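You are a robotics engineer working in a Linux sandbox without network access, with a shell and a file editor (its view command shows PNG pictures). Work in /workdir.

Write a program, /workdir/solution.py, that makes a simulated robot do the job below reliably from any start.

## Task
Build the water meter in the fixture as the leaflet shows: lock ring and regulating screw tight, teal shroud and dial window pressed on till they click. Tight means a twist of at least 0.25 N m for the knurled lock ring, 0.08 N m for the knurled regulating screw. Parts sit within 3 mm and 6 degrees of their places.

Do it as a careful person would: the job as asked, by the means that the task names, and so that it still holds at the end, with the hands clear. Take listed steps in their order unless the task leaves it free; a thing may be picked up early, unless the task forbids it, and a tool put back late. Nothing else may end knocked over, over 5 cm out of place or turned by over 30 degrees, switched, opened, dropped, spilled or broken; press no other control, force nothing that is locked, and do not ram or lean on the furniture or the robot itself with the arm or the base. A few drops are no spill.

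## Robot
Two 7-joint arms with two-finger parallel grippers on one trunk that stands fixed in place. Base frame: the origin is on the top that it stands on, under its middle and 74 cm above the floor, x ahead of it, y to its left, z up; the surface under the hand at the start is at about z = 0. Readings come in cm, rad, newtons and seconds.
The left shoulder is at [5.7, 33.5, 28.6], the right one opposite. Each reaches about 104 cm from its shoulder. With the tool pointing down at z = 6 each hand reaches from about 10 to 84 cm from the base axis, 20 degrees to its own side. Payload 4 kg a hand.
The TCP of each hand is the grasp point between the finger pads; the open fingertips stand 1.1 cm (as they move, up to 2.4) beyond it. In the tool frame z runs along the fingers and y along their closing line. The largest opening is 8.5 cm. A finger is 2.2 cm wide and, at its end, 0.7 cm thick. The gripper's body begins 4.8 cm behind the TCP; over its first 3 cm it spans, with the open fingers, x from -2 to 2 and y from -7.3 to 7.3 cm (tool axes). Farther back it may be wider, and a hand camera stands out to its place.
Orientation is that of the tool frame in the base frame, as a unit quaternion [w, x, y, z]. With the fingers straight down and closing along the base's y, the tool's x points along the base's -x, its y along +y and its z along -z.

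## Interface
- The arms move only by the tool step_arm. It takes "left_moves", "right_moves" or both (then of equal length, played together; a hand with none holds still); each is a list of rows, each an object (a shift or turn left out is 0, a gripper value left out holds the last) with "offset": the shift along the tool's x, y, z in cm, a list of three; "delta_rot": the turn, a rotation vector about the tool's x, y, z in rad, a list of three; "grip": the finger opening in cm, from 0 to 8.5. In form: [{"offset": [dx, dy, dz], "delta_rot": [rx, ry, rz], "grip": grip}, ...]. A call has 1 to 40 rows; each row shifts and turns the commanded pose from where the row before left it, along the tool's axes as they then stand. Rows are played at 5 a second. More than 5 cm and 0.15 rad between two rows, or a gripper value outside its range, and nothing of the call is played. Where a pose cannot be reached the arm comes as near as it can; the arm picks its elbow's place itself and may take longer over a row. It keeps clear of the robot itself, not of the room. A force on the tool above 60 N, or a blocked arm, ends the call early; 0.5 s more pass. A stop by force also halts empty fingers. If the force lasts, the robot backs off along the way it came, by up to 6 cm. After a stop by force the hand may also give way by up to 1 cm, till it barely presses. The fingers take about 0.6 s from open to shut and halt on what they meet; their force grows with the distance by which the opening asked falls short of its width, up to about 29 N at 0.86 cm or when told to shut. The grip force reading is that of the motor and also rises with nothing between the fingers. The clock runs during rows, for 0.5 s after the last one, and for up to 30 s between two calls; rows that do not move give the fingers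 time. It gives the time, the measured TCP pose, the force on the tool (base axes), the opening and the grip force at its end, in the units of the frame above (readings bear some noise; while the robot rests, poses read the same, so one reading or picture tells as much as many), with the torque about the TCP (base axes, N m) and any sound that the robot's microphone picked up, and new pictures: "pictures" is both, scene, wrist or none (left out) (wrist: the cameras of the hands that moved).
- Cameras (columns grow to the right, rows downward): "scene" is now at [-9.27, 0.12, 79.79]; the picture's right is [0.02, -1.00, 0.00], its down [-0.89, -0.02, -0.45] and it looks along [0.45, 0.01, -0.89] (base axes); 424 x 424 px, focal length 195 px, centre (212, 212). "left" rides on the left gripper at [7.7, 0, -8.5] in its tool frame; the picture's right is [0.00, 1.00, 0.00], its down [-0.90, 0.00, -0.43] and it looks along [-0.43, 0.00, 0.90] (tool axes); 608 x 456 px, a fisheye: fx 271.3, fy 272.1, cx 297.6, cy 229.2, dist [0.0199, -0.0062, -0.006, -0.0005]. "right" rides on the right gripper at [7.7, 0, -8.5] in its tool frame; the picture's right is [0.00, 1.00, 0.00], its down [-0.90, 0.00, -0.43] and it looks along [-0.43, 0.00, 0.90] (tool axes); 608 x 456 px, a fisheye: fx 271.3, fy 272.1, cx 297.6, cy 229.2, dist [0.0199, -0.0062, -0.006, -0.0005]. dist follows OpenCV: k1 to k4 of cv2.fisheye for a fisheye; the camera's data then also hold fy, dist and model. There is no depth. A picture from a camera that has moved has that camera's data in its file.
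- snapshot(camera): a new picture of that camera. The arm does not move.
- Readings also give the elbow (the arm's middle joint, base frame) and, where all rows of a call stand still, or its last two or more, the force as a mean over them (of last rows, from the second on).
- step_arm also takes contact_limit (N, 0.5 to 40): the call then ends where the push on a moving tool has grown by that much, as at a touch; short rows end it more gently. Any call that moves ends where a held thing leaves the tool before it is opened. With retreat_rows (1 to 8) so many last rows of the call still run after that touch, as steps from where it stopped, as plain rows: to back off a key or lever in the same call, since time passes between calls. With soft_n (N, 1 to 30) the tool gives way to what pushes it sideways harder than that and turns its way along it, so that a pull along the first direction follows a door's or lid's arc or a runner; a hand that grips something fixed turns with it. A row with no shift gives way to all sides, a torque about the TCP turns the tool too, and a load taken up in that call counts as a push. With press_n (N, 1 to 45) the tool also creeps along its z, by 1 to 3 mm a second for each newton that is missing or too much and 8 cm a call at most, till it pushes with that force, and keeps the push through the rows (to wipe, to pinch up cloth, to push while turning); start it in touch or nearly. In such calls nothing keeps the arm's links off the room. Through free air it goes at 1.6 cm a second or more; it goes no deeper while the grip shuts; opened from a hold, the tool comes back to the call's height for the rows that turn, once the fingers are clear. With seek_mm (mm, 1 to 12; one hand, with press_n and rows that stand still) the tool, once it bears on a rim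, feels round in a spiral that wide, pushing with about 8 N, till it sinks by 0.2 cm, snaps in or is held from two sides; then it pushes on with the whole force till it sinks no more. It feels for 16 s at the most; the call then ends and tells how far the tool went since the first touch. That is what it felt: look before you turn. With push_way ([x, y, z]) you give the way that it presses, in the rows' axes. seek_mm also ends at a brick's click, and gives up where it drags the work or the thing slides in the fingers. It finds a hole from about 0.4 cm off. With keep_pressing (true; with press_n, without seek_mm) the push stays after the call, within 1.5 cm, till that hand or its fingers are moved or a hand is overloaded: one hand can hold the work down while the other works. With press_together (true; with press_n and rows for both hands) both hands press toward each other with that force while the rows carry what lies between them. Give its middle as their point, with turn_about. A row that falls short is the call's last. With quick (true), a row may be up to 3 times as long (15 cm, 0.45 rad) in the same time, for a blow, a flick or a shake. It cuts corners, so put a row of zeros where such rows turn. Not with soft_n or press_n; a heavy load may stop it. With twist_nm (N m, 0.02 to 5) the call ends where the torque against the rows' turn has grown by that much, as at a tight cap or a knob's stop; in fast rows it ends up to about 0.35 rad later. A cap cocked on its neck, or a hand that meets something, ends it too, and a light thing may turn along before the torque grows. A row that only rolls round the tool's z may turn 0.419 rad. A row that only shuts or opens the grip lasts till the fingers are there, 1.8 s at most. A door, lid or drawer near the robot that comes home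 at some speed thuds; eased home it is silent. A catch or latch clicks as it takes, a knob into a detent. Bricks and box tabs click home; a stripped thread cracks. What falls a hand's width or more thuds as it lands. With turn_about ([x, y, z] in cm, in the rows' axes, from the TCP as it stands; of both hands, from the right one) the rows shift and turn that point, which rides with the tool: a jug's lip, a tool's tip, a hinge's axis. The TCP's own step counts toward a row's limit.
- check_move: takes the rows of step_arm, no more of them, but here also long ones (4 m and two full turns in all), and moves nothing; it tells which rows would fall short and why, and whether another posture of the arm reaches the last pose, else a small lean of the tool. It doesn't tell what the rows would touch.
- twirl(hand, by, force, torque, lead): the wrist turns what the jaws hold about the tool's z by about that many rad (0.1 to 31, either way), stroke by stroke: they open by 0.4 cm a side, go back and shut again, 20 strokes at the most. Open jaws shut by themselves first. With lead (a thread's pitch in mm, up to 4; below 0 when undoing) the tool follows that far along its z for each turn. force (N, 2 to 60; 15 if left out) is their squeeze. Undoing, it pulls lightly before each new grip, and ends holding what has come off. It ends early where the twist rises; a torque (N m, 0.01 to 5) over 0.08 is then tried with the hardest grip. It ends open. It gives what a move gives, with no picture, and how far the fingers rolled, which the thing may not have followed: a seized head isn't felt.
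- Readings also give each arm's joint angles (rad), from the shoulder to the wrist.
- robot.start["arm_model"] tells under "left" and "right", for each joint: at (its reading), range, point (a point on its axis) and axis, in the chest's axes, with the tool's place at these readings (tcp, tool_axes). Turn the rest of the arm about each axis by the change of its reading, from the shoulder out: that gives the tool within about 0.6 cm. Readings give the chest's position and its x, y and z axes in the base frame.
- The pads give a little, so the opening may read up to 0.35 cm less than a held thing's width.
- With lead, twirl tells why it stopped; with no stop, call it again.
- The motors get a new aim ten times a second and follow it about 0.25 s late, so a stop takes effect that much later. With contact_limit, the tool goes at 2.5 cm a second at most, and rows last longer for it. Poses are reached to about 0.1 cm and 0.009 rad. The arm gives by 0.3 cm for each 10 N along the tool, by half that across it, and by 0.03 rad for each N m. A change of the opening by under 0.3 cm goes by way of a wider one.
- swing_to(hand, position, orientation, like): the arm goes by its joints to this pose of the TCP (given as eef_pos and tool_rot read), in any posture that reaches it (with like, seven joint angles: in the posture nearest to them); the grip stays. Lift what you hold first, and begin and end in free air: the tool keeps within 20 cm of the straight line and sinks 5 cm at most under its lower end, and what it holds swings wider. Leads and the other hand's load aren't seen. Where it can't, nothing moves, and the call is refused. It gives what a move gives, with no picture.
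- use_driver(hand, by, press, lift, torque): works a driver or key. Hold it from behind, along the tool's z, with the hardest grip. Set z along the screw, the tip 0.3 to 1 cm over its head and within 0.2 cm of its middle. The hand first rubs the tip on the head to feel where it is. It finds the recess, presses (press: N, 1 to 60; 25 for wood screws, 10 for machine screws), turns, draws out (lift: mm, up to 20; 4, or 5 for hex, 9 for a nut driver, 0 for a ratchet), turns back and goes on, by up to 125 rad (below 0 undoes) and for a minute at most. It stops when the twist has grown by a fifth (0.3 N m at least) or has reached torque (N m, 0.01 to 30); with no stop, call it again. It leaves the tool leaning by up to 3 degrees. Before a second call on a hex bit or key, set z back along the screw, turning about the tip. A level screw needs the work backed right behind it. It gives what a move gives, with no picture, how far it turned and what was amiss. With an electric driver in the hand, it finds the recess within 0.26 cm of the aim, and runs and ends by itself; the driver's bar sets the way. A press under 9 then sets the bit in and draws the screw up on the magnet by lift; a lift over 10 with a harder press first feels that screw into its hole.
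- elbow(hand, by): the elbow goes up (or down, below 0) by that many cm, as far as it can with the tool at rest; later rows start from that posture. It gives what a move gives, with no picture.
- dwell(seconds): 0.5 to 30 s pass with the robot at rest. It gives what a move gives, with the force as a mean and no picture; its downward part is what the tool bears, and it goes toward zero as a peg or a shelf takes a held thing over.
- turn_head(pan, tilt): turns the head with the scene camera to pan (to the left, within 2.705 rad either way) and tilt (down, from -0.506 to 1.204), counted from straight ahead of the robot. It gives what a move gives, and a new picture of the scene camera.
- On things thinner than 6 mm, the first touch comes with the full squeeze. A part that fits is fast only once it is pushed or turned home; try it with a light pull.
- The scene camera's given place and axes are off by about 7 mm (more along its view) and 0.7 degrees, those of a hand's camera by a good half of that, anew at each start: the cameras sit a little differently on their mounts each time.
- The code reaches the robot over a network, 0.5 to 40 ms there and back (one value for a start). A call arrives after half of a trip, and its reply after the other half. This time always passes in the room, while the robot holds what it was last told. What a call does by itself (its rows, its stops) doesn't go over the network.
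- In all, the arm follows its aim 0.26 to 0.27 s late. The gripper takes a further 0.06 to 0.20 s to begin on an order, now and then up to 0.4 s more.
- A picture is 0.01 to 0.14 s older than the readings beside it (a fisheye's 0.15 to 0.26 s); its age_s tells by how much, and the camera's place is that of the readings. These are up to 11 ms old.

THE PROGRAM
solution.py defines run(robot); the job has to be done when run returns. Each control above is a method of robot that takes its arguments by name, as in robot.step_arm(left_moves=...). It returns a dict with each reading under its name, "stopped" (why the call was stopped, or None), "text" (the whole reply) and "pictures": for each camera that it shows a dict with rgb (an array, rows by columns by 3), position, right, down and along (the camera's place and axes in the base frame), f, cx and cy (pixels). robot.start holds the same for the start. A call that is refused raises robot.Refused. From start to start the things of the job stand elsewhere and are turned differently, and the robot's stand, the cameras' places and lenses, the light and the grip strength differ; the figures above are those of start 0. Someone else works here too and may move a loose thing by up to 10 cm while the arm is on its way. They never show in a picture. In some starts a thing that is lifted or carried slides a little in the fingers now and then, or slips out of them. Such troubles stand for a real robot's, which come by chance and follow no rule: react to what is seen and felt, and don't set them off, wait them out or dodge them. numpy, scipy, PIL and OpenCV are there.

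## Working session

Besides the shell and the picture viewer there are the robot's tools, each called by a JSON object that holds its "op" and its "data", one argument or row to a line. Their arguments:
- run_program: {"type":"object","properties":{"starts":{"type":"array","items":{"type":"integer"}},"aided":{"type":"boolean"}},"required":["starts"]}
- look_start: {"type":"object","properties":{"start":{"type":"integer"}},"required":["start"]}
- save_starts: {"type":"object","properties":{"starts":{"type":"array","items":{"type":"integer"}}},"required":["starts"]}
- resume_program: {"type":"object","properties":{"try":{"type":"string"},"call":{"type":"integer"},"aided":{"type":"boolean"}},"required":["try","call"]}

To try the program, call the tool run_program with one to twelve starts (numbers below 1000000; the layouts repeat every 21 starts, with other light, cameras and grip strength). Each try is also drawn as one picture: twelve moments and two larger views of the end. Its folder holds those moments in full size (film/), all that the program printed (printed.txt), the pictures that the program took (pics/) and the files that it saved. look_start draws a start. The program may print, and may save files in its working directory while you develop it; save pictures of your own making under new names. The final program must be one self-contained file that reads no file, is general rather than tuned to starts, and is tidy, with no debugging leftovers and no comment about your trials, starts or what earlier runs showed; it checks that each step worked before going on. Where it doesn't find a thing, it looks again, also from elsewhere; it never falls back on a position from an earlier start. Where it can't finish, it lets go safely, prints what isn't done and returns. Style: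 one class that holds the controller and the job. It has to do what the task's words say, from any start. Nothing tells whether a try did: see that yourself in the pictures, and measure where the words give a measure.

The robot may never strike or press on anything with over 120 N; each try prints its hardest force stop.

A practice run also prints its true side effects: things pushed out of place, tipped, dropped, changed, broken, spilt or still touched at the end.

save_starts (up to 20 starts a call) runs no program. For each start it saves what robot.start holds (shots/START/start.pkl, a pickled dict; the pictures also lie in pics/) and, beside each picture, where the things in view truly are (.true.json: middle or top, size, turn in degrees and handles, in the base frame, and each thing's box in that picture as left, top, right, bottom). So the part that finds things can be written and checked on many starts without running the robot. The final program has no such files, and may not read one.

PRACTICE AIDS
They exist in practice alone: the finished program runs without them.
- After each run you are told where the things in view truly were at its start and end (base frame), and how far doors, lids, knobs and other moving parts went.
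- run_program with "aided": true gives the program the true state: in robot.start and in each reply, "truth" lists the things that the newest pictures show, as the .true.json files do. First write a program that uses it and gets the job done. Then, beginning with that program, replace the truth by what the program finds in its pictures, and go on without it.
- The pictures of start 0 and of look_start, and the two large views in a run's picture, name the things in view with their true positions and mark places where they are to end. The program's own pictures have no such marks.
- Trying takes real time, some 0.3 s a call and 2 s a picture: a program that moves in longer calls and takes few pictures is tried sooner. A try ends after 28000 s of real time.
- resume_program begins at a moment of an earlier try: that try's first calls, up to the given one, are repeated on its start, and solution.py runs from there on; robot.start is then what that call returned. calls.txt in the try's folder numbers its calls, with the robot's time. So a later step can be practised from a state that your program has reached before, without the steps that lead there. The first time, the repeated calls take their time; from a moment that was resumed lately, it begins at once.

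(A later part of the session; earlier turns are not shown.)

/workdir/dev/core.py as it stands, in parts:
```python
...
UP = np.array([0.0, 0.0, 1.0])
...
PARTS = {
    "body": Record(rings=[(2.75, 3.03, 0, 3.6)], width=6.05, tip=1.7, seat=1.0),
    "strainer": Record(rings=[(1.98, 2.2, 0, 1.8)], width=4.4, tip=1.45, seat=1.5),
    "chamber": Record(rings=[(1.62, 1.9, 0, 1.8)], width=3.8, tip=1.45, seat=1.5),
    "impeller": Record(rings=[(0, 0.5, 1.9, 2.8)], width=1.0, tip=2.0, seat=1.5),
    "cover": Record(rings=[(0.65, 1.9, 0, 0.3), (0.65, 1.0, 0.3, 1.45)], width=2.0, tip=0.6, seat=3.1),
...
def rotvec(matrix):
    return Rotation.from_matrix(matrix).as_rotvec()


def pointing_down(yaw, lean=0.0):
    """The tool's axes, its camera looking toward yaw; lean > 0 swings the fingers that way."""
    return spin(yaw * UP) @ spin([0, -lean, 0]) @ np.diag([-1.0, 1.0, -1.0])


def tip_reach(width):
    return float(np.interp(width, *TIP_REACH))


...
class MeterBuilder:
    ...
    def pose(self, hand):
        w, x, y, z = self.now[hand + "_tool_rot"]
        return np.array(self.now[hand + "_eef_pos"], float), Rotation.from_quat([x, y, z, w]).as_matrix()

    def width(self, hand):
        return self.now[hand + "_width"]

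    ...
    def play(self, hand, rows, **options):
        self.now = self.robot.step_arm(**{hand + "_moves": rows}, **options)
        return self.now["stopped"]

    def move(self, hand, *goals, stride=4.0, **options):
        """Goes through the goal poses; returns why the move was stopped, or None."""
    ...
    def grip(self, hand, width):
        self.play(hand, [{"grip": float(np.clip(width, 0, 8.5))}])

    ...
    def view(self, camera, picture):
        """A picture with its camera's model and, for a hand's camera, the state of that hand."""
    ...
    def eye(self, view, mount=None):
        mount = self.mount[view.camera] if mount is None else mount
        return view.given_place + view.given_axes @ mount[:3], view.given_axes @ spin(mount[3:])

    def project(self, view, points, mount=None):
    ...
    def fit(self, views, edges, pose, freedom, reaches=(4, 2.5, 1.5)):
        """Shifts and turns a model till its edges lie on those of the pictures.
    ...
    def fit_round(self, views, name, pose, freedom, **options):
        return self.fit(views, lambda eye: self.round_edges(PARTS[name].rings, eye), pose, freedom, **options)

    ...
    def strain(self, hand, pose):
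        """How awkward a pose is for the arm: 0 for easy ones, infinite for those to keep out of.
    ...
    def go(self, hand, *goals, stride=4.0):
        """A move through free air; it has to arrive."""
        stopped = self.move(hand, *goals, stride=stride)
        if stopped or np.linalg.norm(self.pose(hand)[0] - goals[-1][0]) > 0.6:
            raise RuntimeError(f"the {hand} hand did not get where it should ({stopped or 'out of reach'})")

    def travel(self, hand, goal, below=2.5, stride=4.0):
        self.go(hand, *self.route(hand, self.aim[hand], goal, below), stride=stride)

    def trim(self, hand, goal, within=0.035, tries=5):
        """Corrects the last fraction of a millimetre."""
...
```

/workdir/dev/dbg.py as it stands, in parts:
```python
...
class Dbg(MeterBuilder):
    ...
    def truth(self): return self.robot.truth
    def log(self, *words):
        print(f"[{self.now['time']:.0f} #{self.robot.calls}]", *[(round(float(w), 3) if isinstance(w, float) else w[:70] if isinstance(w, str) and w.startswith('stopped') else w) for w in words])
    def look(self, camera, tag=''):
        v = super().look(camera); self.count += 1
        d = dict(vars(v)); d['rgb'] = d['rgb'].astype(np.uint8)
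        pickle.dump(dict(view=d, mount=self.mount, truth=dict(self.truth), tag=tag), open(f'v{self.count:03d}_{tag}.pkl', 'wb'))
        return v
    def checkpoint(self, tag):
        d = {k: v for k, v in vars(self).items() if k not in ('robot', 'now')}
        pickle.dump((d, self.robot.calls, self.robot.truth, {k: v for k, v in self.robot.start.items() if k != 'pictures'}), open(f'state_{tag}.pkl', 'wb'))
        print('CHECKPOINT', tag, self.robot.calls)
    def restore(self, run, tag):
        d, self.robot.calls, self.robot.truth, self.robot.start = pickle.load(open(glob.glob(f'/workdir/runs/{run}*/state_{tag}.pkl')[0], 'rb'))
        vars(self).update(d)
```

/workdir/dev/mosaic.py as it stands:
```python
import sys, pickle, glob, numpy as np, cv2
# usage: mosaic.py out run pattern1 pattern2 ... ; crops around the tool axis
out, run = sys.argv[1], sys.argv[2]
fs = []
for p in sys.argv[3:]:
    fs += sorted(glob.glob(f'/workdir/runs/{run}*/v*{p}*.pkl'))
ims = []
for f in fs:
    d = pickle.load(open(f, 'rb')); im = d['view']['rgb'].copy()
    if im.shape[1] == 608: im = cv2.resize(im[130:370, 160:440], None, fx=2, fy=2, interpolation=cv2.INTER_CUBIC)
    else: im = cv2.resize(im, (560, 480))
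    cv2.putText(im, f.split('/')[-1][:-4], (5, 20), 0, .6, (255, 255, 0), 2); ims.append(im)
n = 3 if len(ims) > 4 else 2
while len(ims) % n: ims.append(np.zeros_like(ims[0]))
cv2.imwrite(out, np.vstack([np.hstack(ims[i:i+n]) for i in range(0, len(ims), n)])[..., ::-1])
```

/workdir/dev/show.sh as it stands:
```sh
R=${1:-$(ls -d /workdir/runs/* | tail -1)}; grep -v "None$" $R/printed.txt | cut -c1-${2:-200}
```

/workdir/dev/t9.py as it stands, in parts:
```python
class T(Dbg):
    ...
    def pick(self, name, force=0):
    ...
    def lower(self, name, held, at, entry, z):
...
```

```bash
cd /workdir; bash dev/show.sh
```

```text
shroud [(0.0, 'right', -3, 0), (0.05, 'right', -18, 0), (0.06, 'right', 12, 0), (0.1, 'right', -33, 0)]
shroud fit [ 30.93 -12.11   0.  ] 0.7897727272727273 [30.9, -12.1, 1.4]
[570 #396] trim 2 [-0.01  0.05  0.09]
shroud width 5.95 28.9 in hand [-0.   -0.    3.08] 0.6867469879518072
shroud in hand now [-0.03  0.    3.1 ] 0.5288331728047766 0.7012195121951219 w 5.95
[583 #409] trim 4 [ 0.01 -0.06 -0.01]
CHECKPOINT shroudnear 410
[588 #412] down [27.59  4.93  6.69] [0.4, -0.5, -0.3] [-0.1, -0.4, -0.2] [-0.05, 0.03, -0.29]
[589 #414] down [27.62  4.94  6.53] [-0.2, -0.4, 0.5] [-1.0, -0.8, 0.6] [-0.14, -0.1, -0.52]
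[591 #416] down [27.62  4.94  6.54] [0.1, 0.2, -1.3] [-0.1, 0.6, 0.2] [-0.02, -0.02, -0.13]
[593 #418] down [27.61  4.94  6.43] [-1.2, 0.0, -0.5] [-0.5, 0.1, -0.4] [0.1, 0.12, 0.1]
[595 #420] down [27.62  4.97  6.32] [-0.9, -0.2, 0.0] [-0.2, -0.2, -0.5] [-0.55, -0.06, 0.11]
[596 #422] down [27.62  4.96  6.23] [-0.9, 0.3, 1.1] [0.0, 0.1, 0.4] [-0.45, -0.2, 0.69]
[598 #424] down [27.62  4.96  6.23] [1.2, -0.2, 0.0] [0.3, 0.2, 0.3] [-0.72, -0.21, 0.7]
[600 #426] down [27.63  4.98  6.21] [-0.4, -0.7, 2.9] [-0.2, -0.3, 3.8] [-0.63, -0.27, 2.57]
   >> 427 step_arm ['heard: snap']
[602 #428] down [27.57  4.95  6.09] [-1.1, -2.0, 3.2] [-2.0, -1.9, 2.6] [-1.46, -2.12, 3.11]
[604 #430] down [27.57  4.96  6.08] [-2.0, -3.0, 5.1] [-1.8, -2.1, 4.7] [-2.0, -2.19, 4.7]
[605 #432] down [27.56  4.98  6.08] [-2.5, -1.8, 4.6] [-2.8, -2.0, 5.6] [-1.67, -2.07, 5.14]
[607 #434] down [27.57  4.98  6.08] [-1.7, -3.1, 7.6] [-2.2, -1.8, 7.6] [-2.25, -2.9, 7.89]
[609 #436] down [27.58  4.96  6.07] [-2.8, -3.2, 9.5] [-1.5, -3.3, 9.9] [-2.79, -3.4, 9.77]
[611 #438] down [27.58  4.97  6.06] [-2.8, -4.7, 12.5] [-3.0, -3.4, 12.3] [-2.9, -3.76, 11.95]
{'name': 'teal shroud', 'centre': [27.5, 4.9, 7.5], 'size': [6.0, 6.0, 2.8], 'yaw': -61.0, 'tilt': 0, 'foot_top_z': [6.1, 8.9]}
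[614 #442] up [27.58  4.97  6.06] [-2.3, -2.9, 10.0] [-2.1, -3.3, 10.0] [-2.65, -2.93, 9.96]
[615 #444] up [27.58  4.97  6.06] [-2.5, -2.1, 7.7] [-2.6, -2.7, 7.4] [-2.63, -2.6, 7.6]
[617 #446] up [27.58  4.99  6.06] [-1.9, -3.4, 7.0] [-2.0, -4.0, 5.1] [-2.34, -3.19, 5.93]
[619 #448] up [27.58  4.98  6.06] [-0.6, -1.3, 3.1] [0.0, -1.9, 2.8] [-0.59, -1.44, 3.11]
[621 #450] up [27.58  4.98  6.06] [-0.1, -2.1, 2.9] [-1.0, -1.2, 2.7] [-0.3, -1.43, 3.32]
[622 #452] up [27.58  4.98  6.06] [-0.8, -0.9, 3.0] [-0.3, -1.3, 2.5] [-0.53, -1.48, 2.95]
[624 #454] up [27.58  4.98  6.06] [-1.2, -1.2, 1.1] [-2.4, 0.0, -0.4] [-2.52, -0.52, 0.64]
[626 #456] up [27.58  5.02  6.09] [-1.9, 0.4, -3.2] [-2.3, 0.5, -2.3] [-1.32, 0.71, -2.52]
[628 #458] up [27.58  5.02  6.09] [-1.3, 1.4, -5.6] [-3.0, 0.3, -5.4] [-2.3, 0.19, -5.61]
[629 #460] up [27.57  4.99  6.09] [-2.8, 1.6, -7.5] [-1.5, 1.9, -6.1] [-1.76, 2.14, -6.48]
[631 #462] up [27.58  4.97  6.1 ] [-2.8, 2.9, -9.0] [-1.7, 2.5, -7.5] [-2.27, 2.67, -8.57]
[633 #464] up [27.55  4.96  6.19] [-2.6, 2.5, -9.3] [-2.9, 2.7, -9.7] [-2.49, 1.93, -9.08]
[635 #466] up [27.56  4.98  6.26] [-2.6, 2.5, -9.4] [-1.9, 3.2, -9.6] [-2.37, 2.66, -8.89]
[636 #468] up [27.53  4.98  6.39] [-0.9, 0.8, -8.8] [-0.7, 1.3, -8.4] [-1.51, 1.33, -8.4]
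[638 #470] up [27.6   5.04  6.57] [-2.0, 1.5, -8.5] [-1.6, 2.0, -7.7] [-1.67, 1.64, -8.29]
[640 #472] up [27.58  5.01  6.61] [-1.4, 3.5, -9.0] [-0.3, 1.5, -8.9] [-1.66, 1.98, -8.85]
[642 #474] down [27.6   5.03  6.57] [-2.4, 2.0, -6.4] [-2.0, 3.1, -5.4] [-2.34, 2.64, -6.23]
[644 #476] down [27.58  5.02  6.51] [-1.4, 2.1, -6.5] [-2.1, 1.4, -7.2] [-1.89, 2.47, -6.81]
[645 #478] down [27.57  5.02  6.46] [-2.8, 2.0, -6.3] [-3.0, 2.6, -5.4] [-2.45, 2.55, -6.25]
[647 #480] down [27.59  5.01  6.37] [-1.9, 1.2, -6.0] [-3.3, 2.1, -5.4] [-2.6, 1.58, -6.29]
[649 #482] down [27.59  5.01  6.37] [-2.7, 1.6, -6.4] [-2.7, 0.6, -6.8] [-2.8, 1.05, -6.29]
[651 #484] down [27.57  5.02  6.29] [-3.1, 1.7, -6.0] [-3.0, 2.5, -5.9] [-3.27, 2.27, -6.14]
[652 #486] down [27.58  5.04  6.21] [-3.1, 1.3, -7.1] [-3.1, 1.4, -6.5] [-2.82, 1.45, -6.6]
[654 #488] down [27.59  5.04  6.13] [-3.4, 1.5, -6.5] [-2.5, 0.5, -7.7] [-3.2, 0.93, -6.25]
[656 #490] down [27.58  5.03  6.12] [-2.3, 0.6, -3.0] [-2.0, -0.7, -3.5] [-1.84, -0.06, -3.43]
[658 #492] down [27.58  5.03  6.12] [-2.6, -1.0, -1.1] [-2.5, -0.3, -0.7] [-2.63, -0.82, -0.29]
[660 #494] down [27.58  5.04  6.12] [-2.8, -2.0, 1.6] [-3.4, -1.3, 1.5] [-2.92, -1.53, 1.46]
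[661 #496] down [27.58  5.02  6.11] [-3.8, -1.4, 3.6] [-2.9, -1.5, 3.4] [-3.45, -1.47, 2.99]
[663 #498] down [27.58  5.02  6.11] [-3.4, -1.5, 2.9] [-2.6, -0.4, 2.9] [-3.25, -1.02, 2.97]
[665 #500] down [27.58  5.02  6.11] [-3.4, -3.8, 5.2] [-3.1, -3.4, 6.4] [-3.59, -3.06, 5.77]
[667 #502] down [27.59  5.02  6.11] [-4.2, -2.4, 7.9] [-3.6, -2.6, 7.5] [-3.93, -2.36, 7.43]
[668 #504] down [27.59  5.01  6.09] [-4.5, -1.8, 9.7] [-4.8, -2.4, 9.6] [-4.16, -3.04, 9.61]
[670 #506] relieve [27.59  5.01  6.09] [-3.5, -2.6, 7.8] [-2.6, -2.5, 7.0] [-3.76, -2.55, 7.32]
[672 #508] relieve [27.58  5.01  6.08] [-2.3, -1.8, 4.6] [-2.4, -1.4, 4.4] [-2.54, -1.82, 4.93]
[674 #510] relieve [27.58  5.02  6.08] [-1.8, -1.6, 2.4] [-2.1, -0.7, 2.9] [-1.74, -0.96, 3.13]
[676 #512] relieve [27.58  5.02  6.08] [-0.3, 1.1, 1.4] [-0.6, 0.9, 2.9] [-0.63, 1.07, 2.1]
shroud TRUTH [27.5, 4.9, 7.5] [6.1, 8.9] 0 -60.0
CHECKPOINT shroud 519
window [(0.0, 'right', -19, 0), (0.05, 'right', -4, 0), (0.06, 'right', -34, 0), (0.1, 'right', 11, 0)]
window fit [ 49.32 -12.05   0.  ] 0.8563218390804598 [49.2, -12.0, 0.7]
[692 #527] trim 1 [ 0.03  0.02 -0.09]
window width 5.78 28.4 in hand [-0.03  0.05  2.33] 0.6993865030674846
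window in hand now [-0.    0.02  2.32] 1.452517612932573 0.7682926829268293 w 5.78
[705 #540] trim 4 [-0.   -0.08 -0.02]
CHECKPOINT windownear 541
[707 #543] down [27.49  4.96  9.13] [0.9, -0.3, -0.1] [0.4, -0.2, -0.4] [0.14, -0.01, -0.35]
[708 #545] down [27.49  4.96  9.03] [0.4, 0.5, -0.4] [0.0, 1.5, -0.5] [-0.11, -0.24, -0.27]
[710 #547] down [27.49  4.96  9.05] [-0.8, 0.4, -0.1] [0.3, 0.0, 0.0] [0.01, -0.02, -0.17]
[712 #549] down [27.48  4.95  8.9 ] [-1.3, -0.4, 0.7] [-0.5, 0.0, 0.5] [-0.15, -0.05, -0.17]
[714 #551] down [27.52  4.99  8.81] [0.5, 0.1, -1.2] [0.3, -0.4, -0.3] [0.63, 0.24, -0.34]
[715 #553] down [27.53  4.96  8.7 ] [1.0, 0.6, -0.2] [1.1, 1.0, -0.5] [1.09, 0.3, -0.31]
[717 #555] down [27.52  4.96  8.71] [0.3, 0.1, -0.3] [0.4, 0.4, 0.4] [1.38, 0.36, -0.14]
[719 #557] down [27.52  4.98  8.62] [1.5, 0.1, 0.1] [2.2, -0.3, 0.8] [2.14, 0.04, 0.83]
   >> 559 dwell ['heard: snap']
[721 #559] down [27.52  4.99  8.57] [1.1, 0.0, 2.4] [1.9, 0.0, 2.2] [1.49, 0.36, 2.66]
[722 #561] down [27.58  5.    8.53] [1.3, -1.0, 1.9] [1.6, -0.2, 2.9] [1.38, -0.14, 3.01]
[724 #563] down [27.59  5.    8.53] [3.1, -0.2, 4.7] [2.5, -0.5, 4.6] [2.8, -0.33, 4.8]
[726 #565] down [27.59  5.    8.53] [0.6, -2.2, 7.4] [1.2, -0.7, 6.3] [0.91, -0.86, 6.99]
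[728 #567] down [27.59  5.    8.53] [0.6, -1.3, 7.0] [0.9, -0.1, 7.1] [1.05, -0.83, 7.44]
[730 #569] down [27.59  5.01  8.53] [2.1, -1.8, 9.0] [2.6, -1.0, 9.0] [2.04, -1.44, 9.43]
{'name': 'white dial window', 'centre': [27.5, 4.9, 9.2], 'size': [5.8, 5.8, 1.3], 'yaw': -16.0, 'tilt': 1, 'foot_top_z': [8.5, 9.9]}
[732 #573] up [27.6   5.    8.53] [1.2, -2.1, 8.5] [0.8, -2.0, 9.1] [0.62, -1.87, 9.64]
[734 #575] up [27.59  5.01  8.53] [1.0, -2.3, 6.4] [0.8, -1.1, 7.9] [1.01, -1.32, 7.38]
[736 #577] up [27.58  5.    8.53] [2.4, 1.5, 4.6] [2.0, 2.1, 3.9] [2.65, 1.13, 4.67]
[738 #579] up [27.58  5.01  8.53] [1.3, -0.4, 4.8] [1.3, -0.2, 5.5] [1.17, -0.53, 5.45]
[740 #581] up [27.57  5.01  8.53] [2.3, -1.1, 2.8] [2.3, 0.2, 3.4] [2.95, 0.26, 2.84]
[741 #583] up [27.55  4.97  8.54] [2.5, 1.7, 0.0] [2.0, 1.2, 0.9] [2.76, 1.77, 0.62]
[743 #585] up [27.55  4.97  8.54] [3.5, 0.8, -1.3] [3.7, 0.9, -1.0] [3.34, 1.44, -1.56]
   >> 586 step_arm ['heard: pop']
[745 #587] up [27.49  4.91  8.73] [1.3, 1.1, -0.3] [1.3, 0.4, -0.7] [1.09, 0.87, 0.01]
[747 #589] down [27.5   4.93  8.64] [0.5, 0.1, 0.4] [0.8, 0.7, 0.0] [0.57, 0.74, 0.43]
[748 #591] down [27.51  4.94  8.61] [1.0, 0.0, 2.2] [0.9, -0.5, 2.5] [0.73, 0.62, 2.27]
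   >> 592 step_arm ['heard: snap']
[750 #593] down [27.54  4.96  8.54] [1.4, 1.7, 0.6] [1.9, 1.5, 1.8] [1.09, 1.67, 1.13]
[752 #595] down [27.55  4.97  8.53] [1.5, 0.2, 5.4] [1.1, 0.6, 5.6] [0.77, 0.2, 5.09]
[754 #597] down [27.56  4.97  8.53] [2.1, 0.5, 5.6] [2.3, 0.4, 4.8] [2.16, 0.13, 4.77]
[756 #599] down [27.55  4.97  8.53] [0.7, -0.2, 8.3] [1.3, -1.2, 7.2] [0.27, -0.36, 7.2]
[757 #601] down [27.56  4.96  8.53] [1.2, 1.4, 8.3] [1.1, 0.6, 9.1] [0.22, 0.92, 9.05]
[759 #603] down [27.56  4.96  8.53] [-0.5, 1.8, 9.4] [0.1, 1.4, 9.2] [0.29, 0.72, 8.69]
[761 #605] down [27.56  4.97  8.52] [1.8, -1.0, 11.5] [1.4, -1.6, 11.3] [1.74, -1.23, 11.69]
[763 #607] down [27.56  4.97  8.52] [-0.2, -0.1, 13.5] [0.0, -0.3, 12.9] [0.21, -0.21, 13.21]
[764 #609] relieve [27.56  4.98  8.52] [1.9, -2.0, 11.4] [1.1, -2.1, 11.9] [1.44, -1.04, 11.24]
[766 #611] relieve [27.56  4.97  8.52] [2.1, 0.1, 10.2] [1.1, 1.4, 9.8] [1.97, 1.16, 8.97]
[768 #613] relieve [27.55  4.97  8.52] [2.7, 0.3, 8.7] [1.2, 1.3, 7.7] [2.12, 1.14, 8.73]
[770 #615] relieve [27.55  4.97  8.52] [2.7, 1.9, 6.6] [2.1, 1.2, 6.3] [1.97, 1.77, 6.62]
[772 #617] relieve [27.55  4.98  8.52] [2.6, 2.1, 3.9] [2.2, 2.5, 4.0] [2.37, 2.68, 4.04]
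[773 #619] relieve [27.55  4.98  8.53] [1.9, 3.1, 2.6] [2.5, 2.4, 2.2] [2.24, 2.77, 1.89]
   >> 620 step_arm ['heard: pop']
[775 #621] relieve [27.48  4.91  8.54] [1.1, 2.5, -0.1] [0.5, 0.5, 1.1] [1.07, 1.4, 0.67]
window TRUTH [27.4, 4.8, 9.2] [8.5, 9.8] 0 -16.0
CHECKPOINT window 628
```

```bash
cd /workdir; cat > dev/off.py <<'EOF'
import sys, pickle, glob, numpy as np, cv2
sys.path.insert(0, '/workdir/dev')
from core import *
np.set_printoptions(precision=3, suppress=True, linewidth=200)
def load(run, *pats):
    out = []
    for p in pats:
        for f in sorted(glob.glob(f'/workdir/runs/{run}*/v*{p}*.pkl')):
            d = pickle.load(open(f, 'rb')); v = Record(**d['view']); v.rgb = v.rgb.astype(np.float32); v.truth = d['truth']; v.file = f; v.mount = d['mount']; out.append(v)
    return out
def builder(view):
    b = MeterBuilder.__new__(MeterBuilder); b.mount = view.mount; return b
def rectify(b, v, origin, A, w, h, res):
    u, w_ = np.meshgrid((np.arange(int(w*res))+.5)/res - w/2, (np.arange(int(h*res))+.5)/res - h/2)
    P = origin + u[..., None]*A[:, 0] - w_[..., None]*A[:, 1]
    uv = b.project(v, P).astype(np.float32)
    return np.clip(cv2.remap(v.rgb, uv[..., 0], uv[..., 1], cv2.INTER_CUBIC), 0, 255).astype(np.uint8)
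def grid(ims, n, out):
    ims = list(ims)
    while len(ims) % n: ims.append(np.zeros_like(ims[0]))
    cv2.imwrite(out, np.vstack([np.hstack(ims[i:i+n]) for i in range(0, len(ims), n)])[..., ::-1])
def zoom(b, v, centre, half, size=480, points=None):
    c = b.project(v, centre); k = size / 2 / half
    M = np.array([[k, 0, size / 2 - k * c[0]], [0, k, size / 2 - k * c[1]]])
    im = np.clip(cv2.warpAffine(v.rgb, M, (size, size), flags=cv2.INTER_CUBIC), 0, 255).astype(np.uint8)
    if points is not None:
        for q in b.project(v, points): cv2.circle(im, tuple(np.round((M @ [*q, 1]) * 4).astype(int)), 5, (255, 0, 255), -1, cv2.LINE_AA, 2)
    cv2.putText(im, v.file.split('/')[-1][:-4], (5, 20), 0, .6, (255, 255, 0), 2)
    return im
EOF
cat > /tmp/a.py <<'EOF'
import sys; sys.path.insert(0,'/workdir/dev')
from off import *
V = load('013', 'cover_down', 'seal_down', 'plate_d', 'shield_d', 'impeller_down'); b = builder(V[0])
best=[]
for ri in (0.35,0.4,0.45,0.5):
  for ro in (0.75,0.8,0.85,0.9):
    rings=[(ri,ro,-0.01,0)]
    def edges(eye):
        a=np.linspace(0,2*np.pi,30,endpoint=False); c=np.c_[np.cos(a),np.sin(a),0*a]; t=np.c_[-np.sin(a),np.cos(a),0*a]
        return np.r_[ri*c,ro*c],np.r_[t,t]
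    q,s=b.fit(V,edges,(np.array([27.5,11.3,4.2]),np.eye(3)),(.3,.3,.3,0,0,0),reaches=(7,5,3,2,1.5)); best.append((s,ri,ro,q[0]))
best.sort(key=lambda x:-x[0])
for x in best[:5]: print(x)
s,ri,ro,q=best[0]
grid([zoom(b,v,q,40,400,edges(0)[0]+q) for v in V],4,'/tmp/m.png')
EOF
python3 /tmp/a.py
```

```text
(0.7972222222222223, 0.45, 0.9, array([27.535, 11.117,  4.174]))
(0.7833333333333333, 0.5, 0.85, array([27.467, 11.077,  4.378]))
(0.7416666666666667, 0.5, 0.8, array([27.393, 11.059,  4.492]))
(0.7333333333333333, 0.4, 0.85, array([27.511, 11.083,  4.3  ]))
(0.7222222222222222, 0.4, 0.9, array([27.54 , 11.117,  4.216]))
```

View /tmp/m.png

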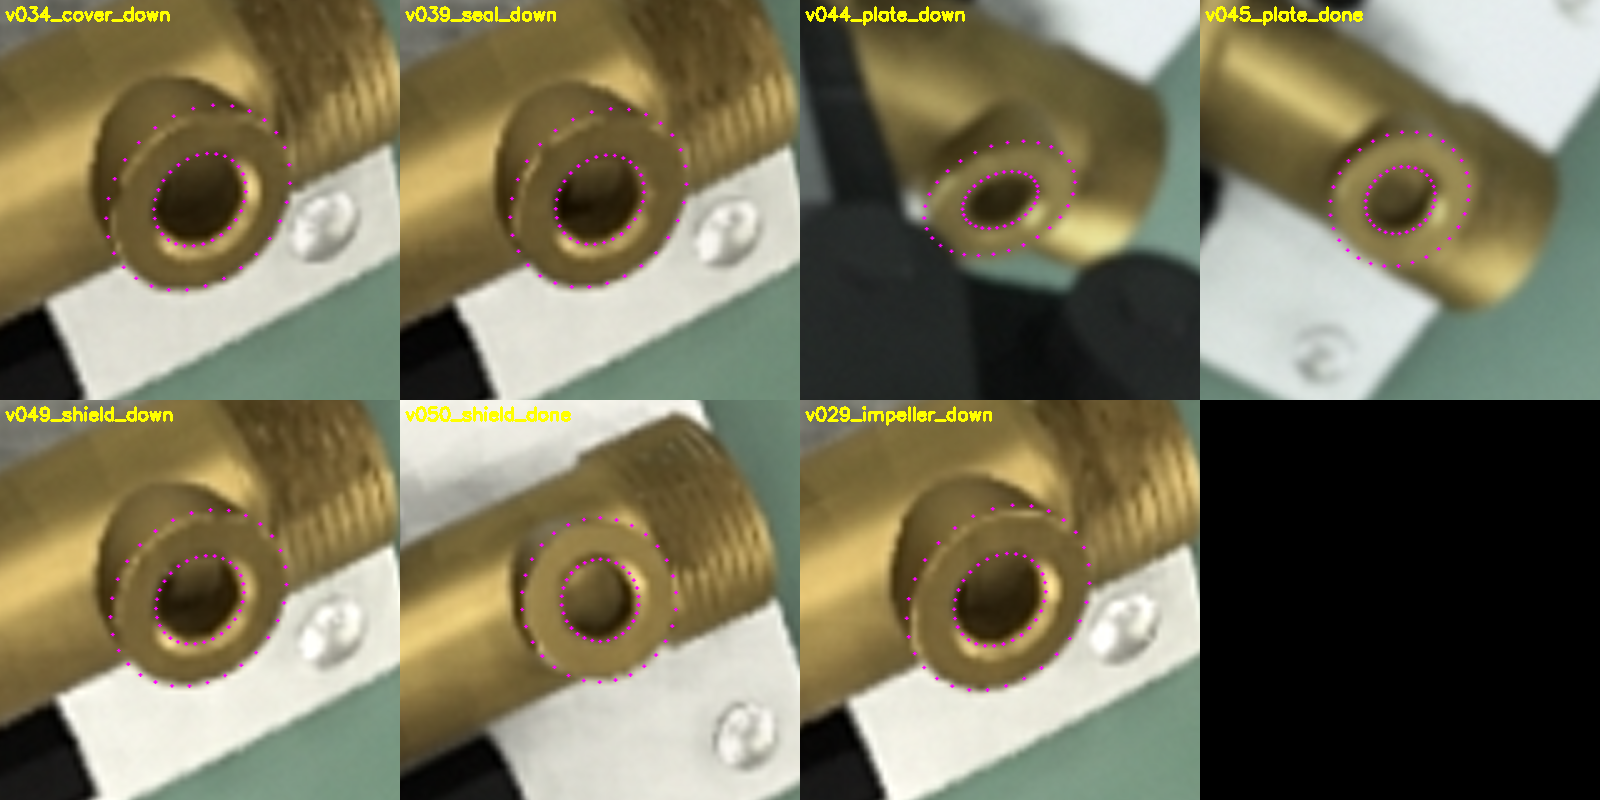

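```bash
cd /workdir; cat > dev/r5.py <<'EOF'
PARTS['boss'] = Record(rings=[(0.48, 0.85, 3.6, 4.33)], radius=0.85)
def press_top(b, hand, top):
    c = np.array([27.47, 4.87, 0]); R = pointing_down(0.5)
    b.grip(hand, 4.6); z = top + tip_reach(4.6)
    b.travel(hand, (c + (z + 2) * UP, R)); b.go(hand, (c + (z + 0.4) * UP, R)); b.trim(hand, (c + (z + 0.4) * UP, R))
    b.move(hand, (c + (z - 0.7) * UP, R), stride=0.08, contact_limit=10)
    b.log('pressed', b.pose(hand)[0][2] - tip_reach(b.width(hand)), b.now[hand + '_force'], list(b.now))
    b.go(hand, (c + (z + 3) * UP, R), stride=0.5)
def run(robot):
    b = T(robot); b.restore('016', 'window'); name = 'screw'
    press_top(b, 'right', 9.8); press_top(b, 'right', 9.8)
    h = b.pick(name); hand, off = h[0], h[3]
    R2 = pointing_down(np.pi / 2) if 0 else pointing_down(-np.pi / 2)
    print([b.strain(hand, (np.array([27.5, 11, 8]), pointing_down(y))) for y in np.radians([-130, -90, -50, 50, 90, 130])])
    spot = np.array([27.5, 11.0, 0]); yaw = np.pi / 2; R2 = pointing_down(yaw)
    def at(z): return (spot + z * UP - R2 @ off, R2)
    b.travel(hand, at(12), below=off[2]); b.go(hand, at(7), stride=1.5)
    v = b.look(hand, 'screw_hover')
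    q, s = b.fit_round([v], 'boss', (spot, np.eye(3)), (.3, .3, 0, 0, 0, 0), reaches=(6, 4, 2.5, 1.5)); print('boss', q[0], s); spot = q[0]
    b.lower(name, h, at, 4.45, 3.8)
    b.checkpoint('screwdown')
    for i in range(22):
        p = b.aim[hand][0]; z = b.pose(hand)[0][2]
        b.grip(hand, 2.4); b.go(hand, (p, pointing_down(yaw + 0.6))); b.trim(hand, (p, pointing_down(yaw + 0.6)), within=0.05, tries=2); b.grip(hand, 0)
        b.play(hand, [{'delta_rot': [0, 0, 0.1], 'offset': [0, 0, 0.002]}] * 12, twist_nm=0.12)
        r = b.now; b.aim[hand] = (p - 0.024 * UP, b.pose(hand)[1] if r['stopped'] else pointing_down(yaw - 0.6))
        b.robot.snapshot(camera='scene' if i % 2 else hand)
        b.log('stroke', i, b.pose(hand)[0], r[hand + '_force'], r[hand + '_wrist_torque'], r['stopped'], b.truth['screw'])
        if r['stopped']: break
    b.look(hand, 'screw_tight'); b.checkpoint('screwtight')
EOF
cat dev/core.py dev/dbg.py dev/t9.py dev/r5.py > solution.py
```

```text
(no output)
```

{"op": "resume_program", "data": {
  "try": "016_start0",
  "call": 628,
  "aided": true
}}

```text
start 0: the program ran to its end; ended at 1024 s after 180 calls; force stops 0; side effects: dm screw is still touched; picture: runs/017_start0/film.png
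truly, at the start (base frame, cm): brass meter body middle [22.0, 31.8, 1.8], turned -113.0 degrees; blue strainer ring middle [35.0, 18.9, 0.9], turned -53.0 degrees; black measuring chamber middle [34.9, 26.6, 0.9], turned -83.0 degrees; white impeller middle [35.3, 34.0, 1.4], turned -101.0 degrees; orange chamber cover middle [42.7, 17.8, 0.7], turned -93.0 degrees; red seal ring middle [41.9, 33.7, 1.0], turned -99.0 degrees; brass sealing plate middle [19.2, -11.2, 0.7], turned -78.0 degrees; steel shield ring middle [22.2, -22.2, 0.5], turned -79.0 degrees; dial register middle [37.7, -4.0, 1.6], turned -96.0 degrees; knurled lock ring middle [33.4, -31.2, 1.1], turned -78.0 degrees; teal shroud middle [30.9, -12.1, 1.4], turned -93.0 degrees; white dial window middle [49.2, -12.0, 0.7], turned -64.0 degrees; knurled regulating screw middle [42.0, -24.0, 1.8], turned -90.0 degrees; leaflet middle [57.7, 18.2, 13.3], turned -91.0 degrees
truly, at the end (base frame, cm): brass meter body middle [27.5, 5.0, 2.8], turned -91.0 degrees; dial register middle [27.5, 5.0, 6.8], turned -62.0 degrees; knurled lock ring middle [27.5, 5.0, 5.0], turned -36.0 degrees; teal shroud middle [27.5, 5.0, 7.5], turned -62.0 degrees; white dial window middle [27.5, 5.0, 9.2], turned -18.0 degrees; knurled regulating screw middle [27.6, 11.1, 4.6], turned -42.0 degrees; leaflet middle [57.7, 18.2, 13.3], turned -91.0 degrees
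 15 [27.4  11.01  6.97] [0.8, -0.4, -1.0] [0.05, 0.06, 0.01] None {'name': 'knurled regulating screw', 'centre': [27.4, 11.0, 4.8], 'size': [1.7, 1.7, 1.7], 'yaw': 10.0, 'tilt': 0, 'foot_top_z': [3.9, 5.6]}
[975 #773] move right [27.43 11.    6.93] miss [-0.01  0.01  0.09] [  0.     0.   -11.14] F [0.5, 0.0, -1.5] None
[975 #773] trim 0 [-0.01  0.01  0.09]
[979 #776] stroke 16 [27.42 11.01  6.98] [2.5, 0.9, 0.0] [0.05, -0.05, 0.01] None {'name': 'knurled regulating screw', 'centre': [27.4, 11.0, 4.7], 'size': [1.7, 1.7, 1.7], 'yaw': -58.0, 'tilt': 0, 'foot_top_z': [3.8, 5.5]}
[982 #778] move right [27.43 11.    6.9 ] miss [-0.02  0.03  0.15] [  0.01   0.45 -11.59] F [-0.8, -0.5, 0.4] None
[984 #780] trim 1 [ 0.05  0.03 -0.03]
[988 #783] stroke 17 [27.45 11.03  6.84] [0.1, 0.3, 0.2] [0.06, 0.03, -0.02] None {'name': 'knurled regulating screw', 'centre': [27.4, 11.0, 4.7], 'size': [1.7, 1.7, 1.7], 'yaw': -127.0, 'tilt': 0, 'foot_top_z': [3.8, 5.5]}
[992 #785] move right [27.43 11.    6.88] miss [-0.06  0.1  -0.05] [ -0.25   0.81 -11.14] F [-0.8, -1.3, -0.6] None
[993 #786] trim 1 [0.04 0.   0.04]
[997 #789] stroke 18 [27.42 10.99  6.85] [0.0, 0.4, -0.5] [0.0, -0.01, 0.0] None {'name': 'knurled regulating screw', 'centre': [27.4, 11.0, 4.7], 'size': [1.7, 1.7, 1.7], 'yaw': 164.0, 'tilt': 0, 'foot_top_z': [3.8, 5.5]}
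[1001 #791] move right [27.43 11.    6.85] miss [0.03 0.01 0.05] [ -0.08   0.27 -11.59] F [-0.2, -0.3, -0.4] None
[1001 #791] trim 0 [0.03 0.01 0.05]
[1005 #794] stroke 19 [27.41 10.99  6.87] [0.8, -0.5, -0.2] [0.01, 0.0, -0.01] None {'name': 'knurled regulating screw', 'centre': [27.4, 11.0, 4.6], 'size': [1.7, 1.7, 1.7], 'yaw': 96.0, 'tilt': 0, 'foot_top_z': [3.8, 5.5]}
[1008 #796] move right [27.43 11.    6.83] miss [-0.01 -0.04  0.05] [ -0.17   0.54 -11.14] F [0.2, 0.6, -0.4] None
[1008 #796] trim 0 [-0.01 -0.04  0.05]
[1013 #799] stroke 20 [27.43 11.    6.83] [-1.1, 0.5, -0.2] [0.04, 0.02, -0.02] None {'name': 'knurled regulating screw', 'centre': [27.4, 11.0, 4.6], 'size': [1.7, 1.7, 1.7], 'yaw': 27.0, 'tilt': 0, 'foot_top_z': [3.8, 5.5]}
[1018 #801] move right [27.43 11.    6.81] miss [ 0.03 -0.12  0.09] [ -0.18   0.09 -10.87] F [-0.3, -0.3, -1.0] None
[1019 #803] trim 1 [ 0.09 -0.09 -0.03]
[1023 #806] stroke 21 [27.5  11.02  6.76] [-0.9, -0.3, -0.4] [0.01, 0.04, -0.03] None {'name': 'knurled regulating screw', 'centre': [27.6, 11.1, 4.6], 'size': [1.7, 1.7, 1.7], 'yaw': -42.0, 'tilt': 0, 'foot_top_z': [3.8, 5.5]}
CHECKPOINT screwtight 808
```

```bash
cd /workdir; grep -v "move.*None$\|trim" $(ls -d runs/* | tail -1)/printed.txt | cut -c1-330; python3 dev/mosaic.py /tmp/m.png 017 screw
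```

```text
   >> 633 step_arm ['heard: snap']
[789 #633] move right [27.47  4.87 11.26] miss [-0.01 -0.09  0.73] [ 0.24 -0.14  0.11] F [0.1, 0.4, 0.1] stopped in row 13 (right hand): the force on the tool changed by as mu
[789 #633] pressed 9.831 [0.1, 0.4, 0.1] ['stopped', 'text', 'time', 'left_eef_pos', 'left_tool_rot', 'left_force', 'left_wrist_torque', 'left_width', 'left_grasp_force', 'left_joint angles', 'left_elbow', 'right_eef_pos', 'right_tool_rot', 'right_force', 'right_wrist_torque', 'right_width', 'right_grasp_force', 'right_joint ang
[801 #643] move right [27.47  4.87 11.26] miss [-0.04 -0.04  0.69] [-0.24  0.14  0.11] F [-0.1, -0.8, 0.7] stopped in row 12 (right hand): the force on the tool changed by as mu
[801 #643] pressed 9.791 [-0.1, -0.8, 0.7] ['stopped', 'text', 'time', 'left_eef_pos', 'left_tool_rot', 'left_force', 'left_wrist_torque', 'left_width', 'left_grasp_force', 'left_joint angles', 'left_elbow', 'right_eef_pos', 'right_tool_rot', 'right_force', 'right_wrist_torque', 'right_width', 'right_grasp_force', 'right_joint a
screw [(0.0, 'right', -30, 0), (0.05, 'right', -15, 0), (0.05, 'right', -45, 0), (0.1, 'right', 0, 0)]
screw fit [ 42.04 -23.99   0.9 ] 0.5925925925925926 [42.0, -24.0, 1.8]
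screw width 1.71 28.6 in hand [-0.1   0.02  3.15] 0.7297297297297297
[np.float64(1.8426625405910835), 0, 0, 0, np.float64(0.376510522571492), inf]
boss [27.43 10.99  0.  ] 0.3614457831325301
[829 #665] move right [27.44 10.89  6.35] miss [-0.01  0.11  0.96] [0.14 0.14 0.  ] F [-0.6, 0.7, 0.5] stopped in row 7 (right hand): the force on the tool changed by as muc
screw part at [-0.09  6.21  4.16] tips 4.8942 [-0.6, 0.7, 0.5]
CHECKPOINT screwdown 667
   >> 669 step_arm ['right hand out of reach, approached as far as the arm can: row 5 (row 5: joint 7 at its end (1 is at the shoulder); short by 0.1 cm and 0.122 rad)']
[838 #674] stroke 0 [27.49 11.04  7.31] [-0.7, 0.5, 0.8] [0.04, 0.03, 0.01] None {'name': 'knurled regulating screw', 'centre': [27.5, 11.0, 5.0], 'size': [1.7, 1.7, 1.7], 'yaw': -39.0, 'tilt': 0, 'foot_top_z': [4.2, 5.9]}
[847 #681] stroke 1 [27.48 11.05  7.34] [0.5, 1.0, 0.1] [0.0, 0.03, -0.01] None {'name': 'knurled regulating screw', 'centre': [27.4, 11.0, 5.0], 'size': [1.7, 1.7, 1.7], 'yaw': -107.0, 'tilt': 0, 'foot_top_z': [4.1, 5.8]}
[857 #688] stroke 2 [27.38 10.97  7.24] [0.0, 1.7, 0.4] [-0.02, 0.01, -0.02] None {'name': 'knurled regulating screw', 'centre': [27.4, 11.0, 5.0], 'size': [1.7, 1.7, 1.7], 'yaw': -176.0, 'tilt': 0, 'foot_top_z': [4.1, 5.8]}
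[865 #694] stroke 3 [27.41 11.02  7.21] [-1.1, 0.1, -0.5] [-0.01, -0.02, -0.03] None {'name': 'knurled regulating screw', 'centre': [27.4, 11.0, 4.9], 'size': [1.7, 1.7, 1.7], 'yaw': 115.0, 'tilt': 0, 'foot_top_z': [4.1, 5.8]}
[874 #701] stroke 4 [27.39 10.99  7.26] [-0.5, 0.3, 1.5] [0.01, -0.02, -0.02] None {'name': 'knurled regulating screw', 'centre': [27.4, 11.0, 4.9], 'size': [1.7, 1.7, 1.7], 'yaw': 46.0, 'tilt': 0, 'foot_top_z': [4.1, 5.8]}
[884 #708] stroke 5 [27.49 11.06  7.23] [2.0, 0.7, 3.1] [-0.05, -0.02, 0.01] None {'name': 'knurled regulating screw', 'centre': [27.4, 11.0, 4.9], 'size': [1.7, 1.7, 1.7], 'yaw': -23.0, 'tilt': 0, 'foot_top_z': [4.1, 5.8]}
[892 #715] stroke 6 [27.39 10.98  7.12] [0.4, -0.7, -0.4] [0.01, 0.05, 0.02] None {'name': 'knurled regulating screw', 'centre': [27.4, 11.0, 4.9], 'size': [1.7, 1.7, 1.7], 'yaw': -93.0, 'tilt': 0, 'foot_top_z': [4.0, 5.7]}
[900 #720] stroke 7 [27.4  10.99  7.13] [-1.2, -0.8, 3.3] [-0.02, 0.04, -0.01] None {'name': 'knurled regulating screw', 'centre': [27.4, 11.0, 4.9], 'size': [1.7, 1.7, 1.7], 'yaw': -162.0, 'tilt': 0, 'foot_top_z': [4.0, 5.7]}
[909 #727] stroke 8 [27.43 11.02  7.13] [0.0, 0.4, 0.4] [0.01, 0.03, 0.01] None {'name': 'knurled regulating screw', 'centre': [27.4, 11.0, 4.9], 'size': [1.7, 1.7, 1.7], 'yaw': 130.0, 'tilt': 0, 'foot_top_z': [4.0, 5.7]}
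[918 #734] stroke 9 [27.46 11.07  7.12] [-0.3, -0.1, 0.6] [0.0, -0.03, 0.0] None {'name': 'knurled regulating screw', 'centre': [27.4, 11.0, 4.8], 'size': [1.7, 1.7, 1.7], 'yaw': 61.0, 'tilt': 0, 'foot_top_z': [4.0, 5.7]}
[926 #740] stroke 10 [27.48 10.99  7.15] [-0.2, -0.3, -1.2] [0.12, 0.02, 0.01] None {'name': 'knurled regulating screw', 'centre': [27.5, 11.0, 4.9], 'size': [1.7, 1.7, 1.7], 'yaw': -8.0, 'tilt': 0, 'foot_top_z': [4.0, 5.7]}
[936 #747] stroke 11 [27.48 11.05  7.07] [2.7, 3.4, -0.1] [0.08, 0.01, 0.0] None {'name': 'knurled regulating screw', 'centre': [27.4, 11.0, 4.8], 'size': [1.7, 1.7, 1.7], 'yaw': -76.0, 'tilt': 0, 'foot_top_z': [3.9, 5.6]}
[946 #754] stroke 12 [27.45 10.98  7.03] [0.8, -0.2, -0.1] [0.02, 0.01, -0.01] None {'name': 'knurled regulating screw', 'centre': [27.5, 11.1, 4.8], 'size': [1.7, 1.7, 1.7], 'yaw': -145.0, 'tilt': 0, 'foot_top_z': [3.9, 5.6]}
[953 #759] stroke 13 [27.5  10.99  7.07] [-0.4, 0.4, 0.9] [0.02, 0.01, 0.0] None {'name': 'knurled regulating screw', 'centre': [27.5, 11.0, 4.8], 'size': [1.7, 1.7, 1.7], 'yaw': 147.0, 'tilt': 0, 'foot_top_z': [3.9, 5.6]}
[961 #765] stroke 14 [27.47 11.06  7.02] [-0.1, 0.2, 0.7] [-0.01, -0.04, -0.03] None {'name': 'knurled regulating screw', 'centre': [27.5, 11.1, 4.7], 'size': [1.7, 1.7, 1.7], 'yaw': 78.0, 'tilt': 0, 'foot_top_z': [3.9, 5.6]}
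[970 #771] stroke 15 [27.4  11.01  6.97] [0.8, -0.4, -1.0] [0.05, 0.06, 0.01] None {'name': 'knurled regulating screw', 'centre': [27.4, 11.0, 4.8], 'size': [1.7, 1.7, 1.7], 'yaw': 10.0, 'tilt': 0, 'foot_top_z': [3.9, 5.6]}
[979 #776] stroke 16 [27.42 11.01  6.98] [2.5, 0.9, 0.0] [0.05, -0.05, 0.01] None {'name': 'knurled regulating screw', 'centre': [27.4, 11.0, 4.7], 'size': [1.7, 1.7, 1.7], 'yaw': -58.0, 'tilt': 0, 'foot_top_z': [3.8, 5.5]}
[988 #783] stroke 17 [27.45 11.03  6.84] [0.1, 0.3, 0.2] [0.06, 0.03, -0.02] None {'name': 'knurled regulating screw', 'centre': [27.4, 11.0, 4.7], 'size': [1.7, 1.7, 1.7], 'yaw': -127.0, 'tilt': 0, 'foot_top_z': [3.8, 5.5]}
[997 #789] stroke 18 [27.42 10.99  6.85] [0.0, 0.4, -0.5] [0.0, -0.01, 0.0] None {'name': 'knurled regulating screw', 'centre': [27.4, 11.0, 4.7], 'size': [1.7, 1.7, 1.7], 'yaw': 164.0, 'tilt': 0, 'foot_top_z': [3.8, 5.5]}
[1005 #794] stroke 19 [27.41 10.99  6.87] [0.8, -0.5, -0.2] [0.01, 0.0, -0.01] None {'name': 'knurled regulating screw', 'centre': [27.4, 11.0, 4.6], 'size': [1.7, 1.7, 1.7], 'yaw': 96.0, 'tilt': 0, 'foot_top_z': [3.8, 5.5]}
[1013 #799] stroke 20 [27.43 11.    6.83] [-1.1, 0.5, -0.2] [0.04, 0.02, -0.02] None {'name': 'knurled regulating screw', 'centre': [27.4, 11.0, 4.6], 'size': [1.7, 1.7, 1.7], 'yaw': 27.0, 'tilt': 0, 'foot_top_z': [3.8, 5.5]}
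[1023 #806] stroke 21 [27.5  11.02  6.76] [-0.9, -0.3, -0.4] [0.01, 0.04, -0.03] None {'name': 'knurled regulating screw', 'centre': [27.6, 11.1, 4.6], 'size': [1.7, 1.7, 1.7], 'yaw': -42.0, 'tilt': 0, 'foot_top_z': [3.8, 5.5]}
CHECKPOINT screwtight 808
```

View /tmp/m.png

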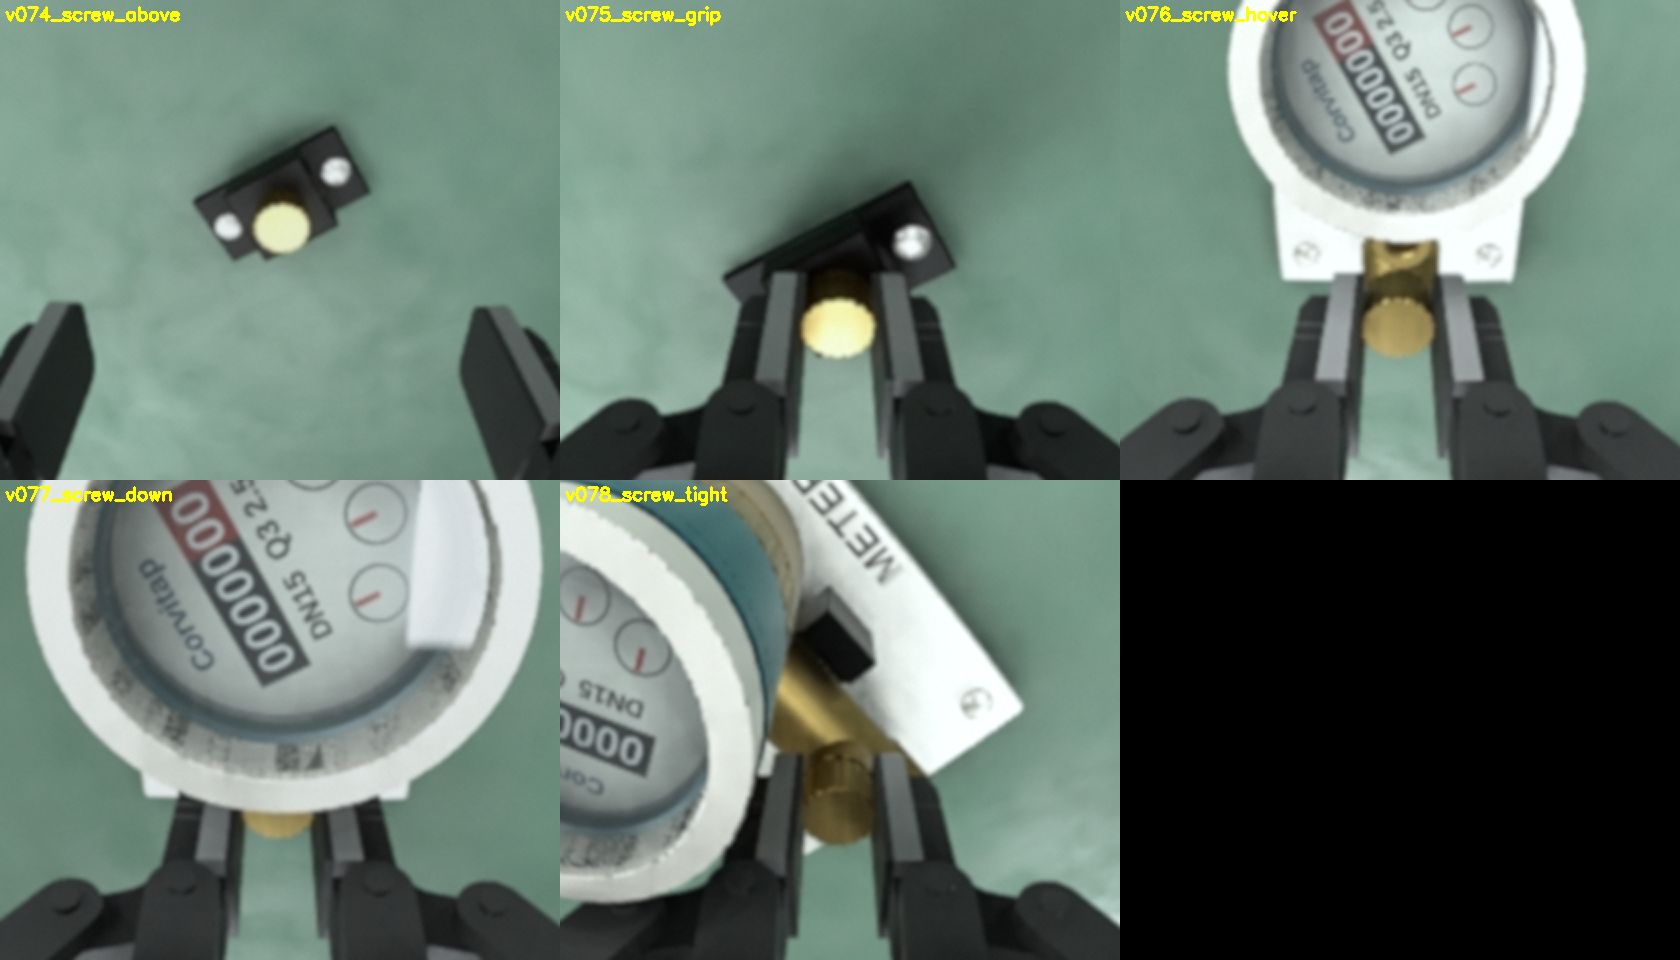

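```bash
cd /workdir; cat > dev/r6.py <<'EOF'
def run(robot):
    b = T(robot); b.restore('017', 'screwtight'); hand = 'right'
    p = b.aim[hand][0]; b.grip(hand, 2.6); b.go(hand, (p + 6 * UP, b.aim[hand][1]), stride=1)
    p = np.array([27.55, 11.07, 6.95])
    b.travel(hand, (p + 6 * UP, pointing_down(-np.pi / 2))); b.go(hand, (p + 2.5 * UP, pointing_down(-np.pi / 2)))
    b.look(hand, 'screw_outer'); b.go(hand, (p, pointing_down(-np.pi / 2 + 0.6)), stride=0.5); b.trim(hand, (p, pointing_down(-np.pi / 2 + 0.6)))
    b.checkpoint('outer')
    for i in range(6):
        t = b.now['time']; y0 = rotvec(b.pose(hand)[1] @ pointing_down(0).T)[2]
        b.now = b.robot.twirl(hand=hand, by=1.2, force=25, torque=0.13, lead=1.0); r = b.now; b.aim[hand] = b.pose(hand)
        b.robot.snapshot(camera=hand)
        b.log('twirl', r['time'] - t, y0, rotvec(b.pose(hand)[1] @ pointing_down(0).T)[2], b.pose(hand)[0], b.width(hand), r['stopped'], b.truth['screw']['yaw'], b.truth['screw']['foot_top_z'])
        b.go(hand, (b.aim[hand][0], pointing_down(-np.pi / 2 + 0.6)))
        if r['stopped']: break
    b.grip(hand, 0)
    for i in range(16):
        b.play(hand, [{'delta_rot': [0, 0, 0.015]}]); r = b.robot.dwell(seconds=1.0)
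        b.robot.snapshot(camera=hand)
        print('  roll', i, b.now[hand + '_wrist_torque'], r[hand + '_wrist_torque'], r[hand + '_force'], b.truth['screw']['yaw'], b.truth['body']['yaw'], rotvec(b.pose(hand)[1] @ pointing_down(0).T)[2].round(3))
    print(r['text'])
EOF
cat dev/core.py dev/dbg.py dev/t9.py dev/r6.py > solution.py
```

```text
(no output)
```

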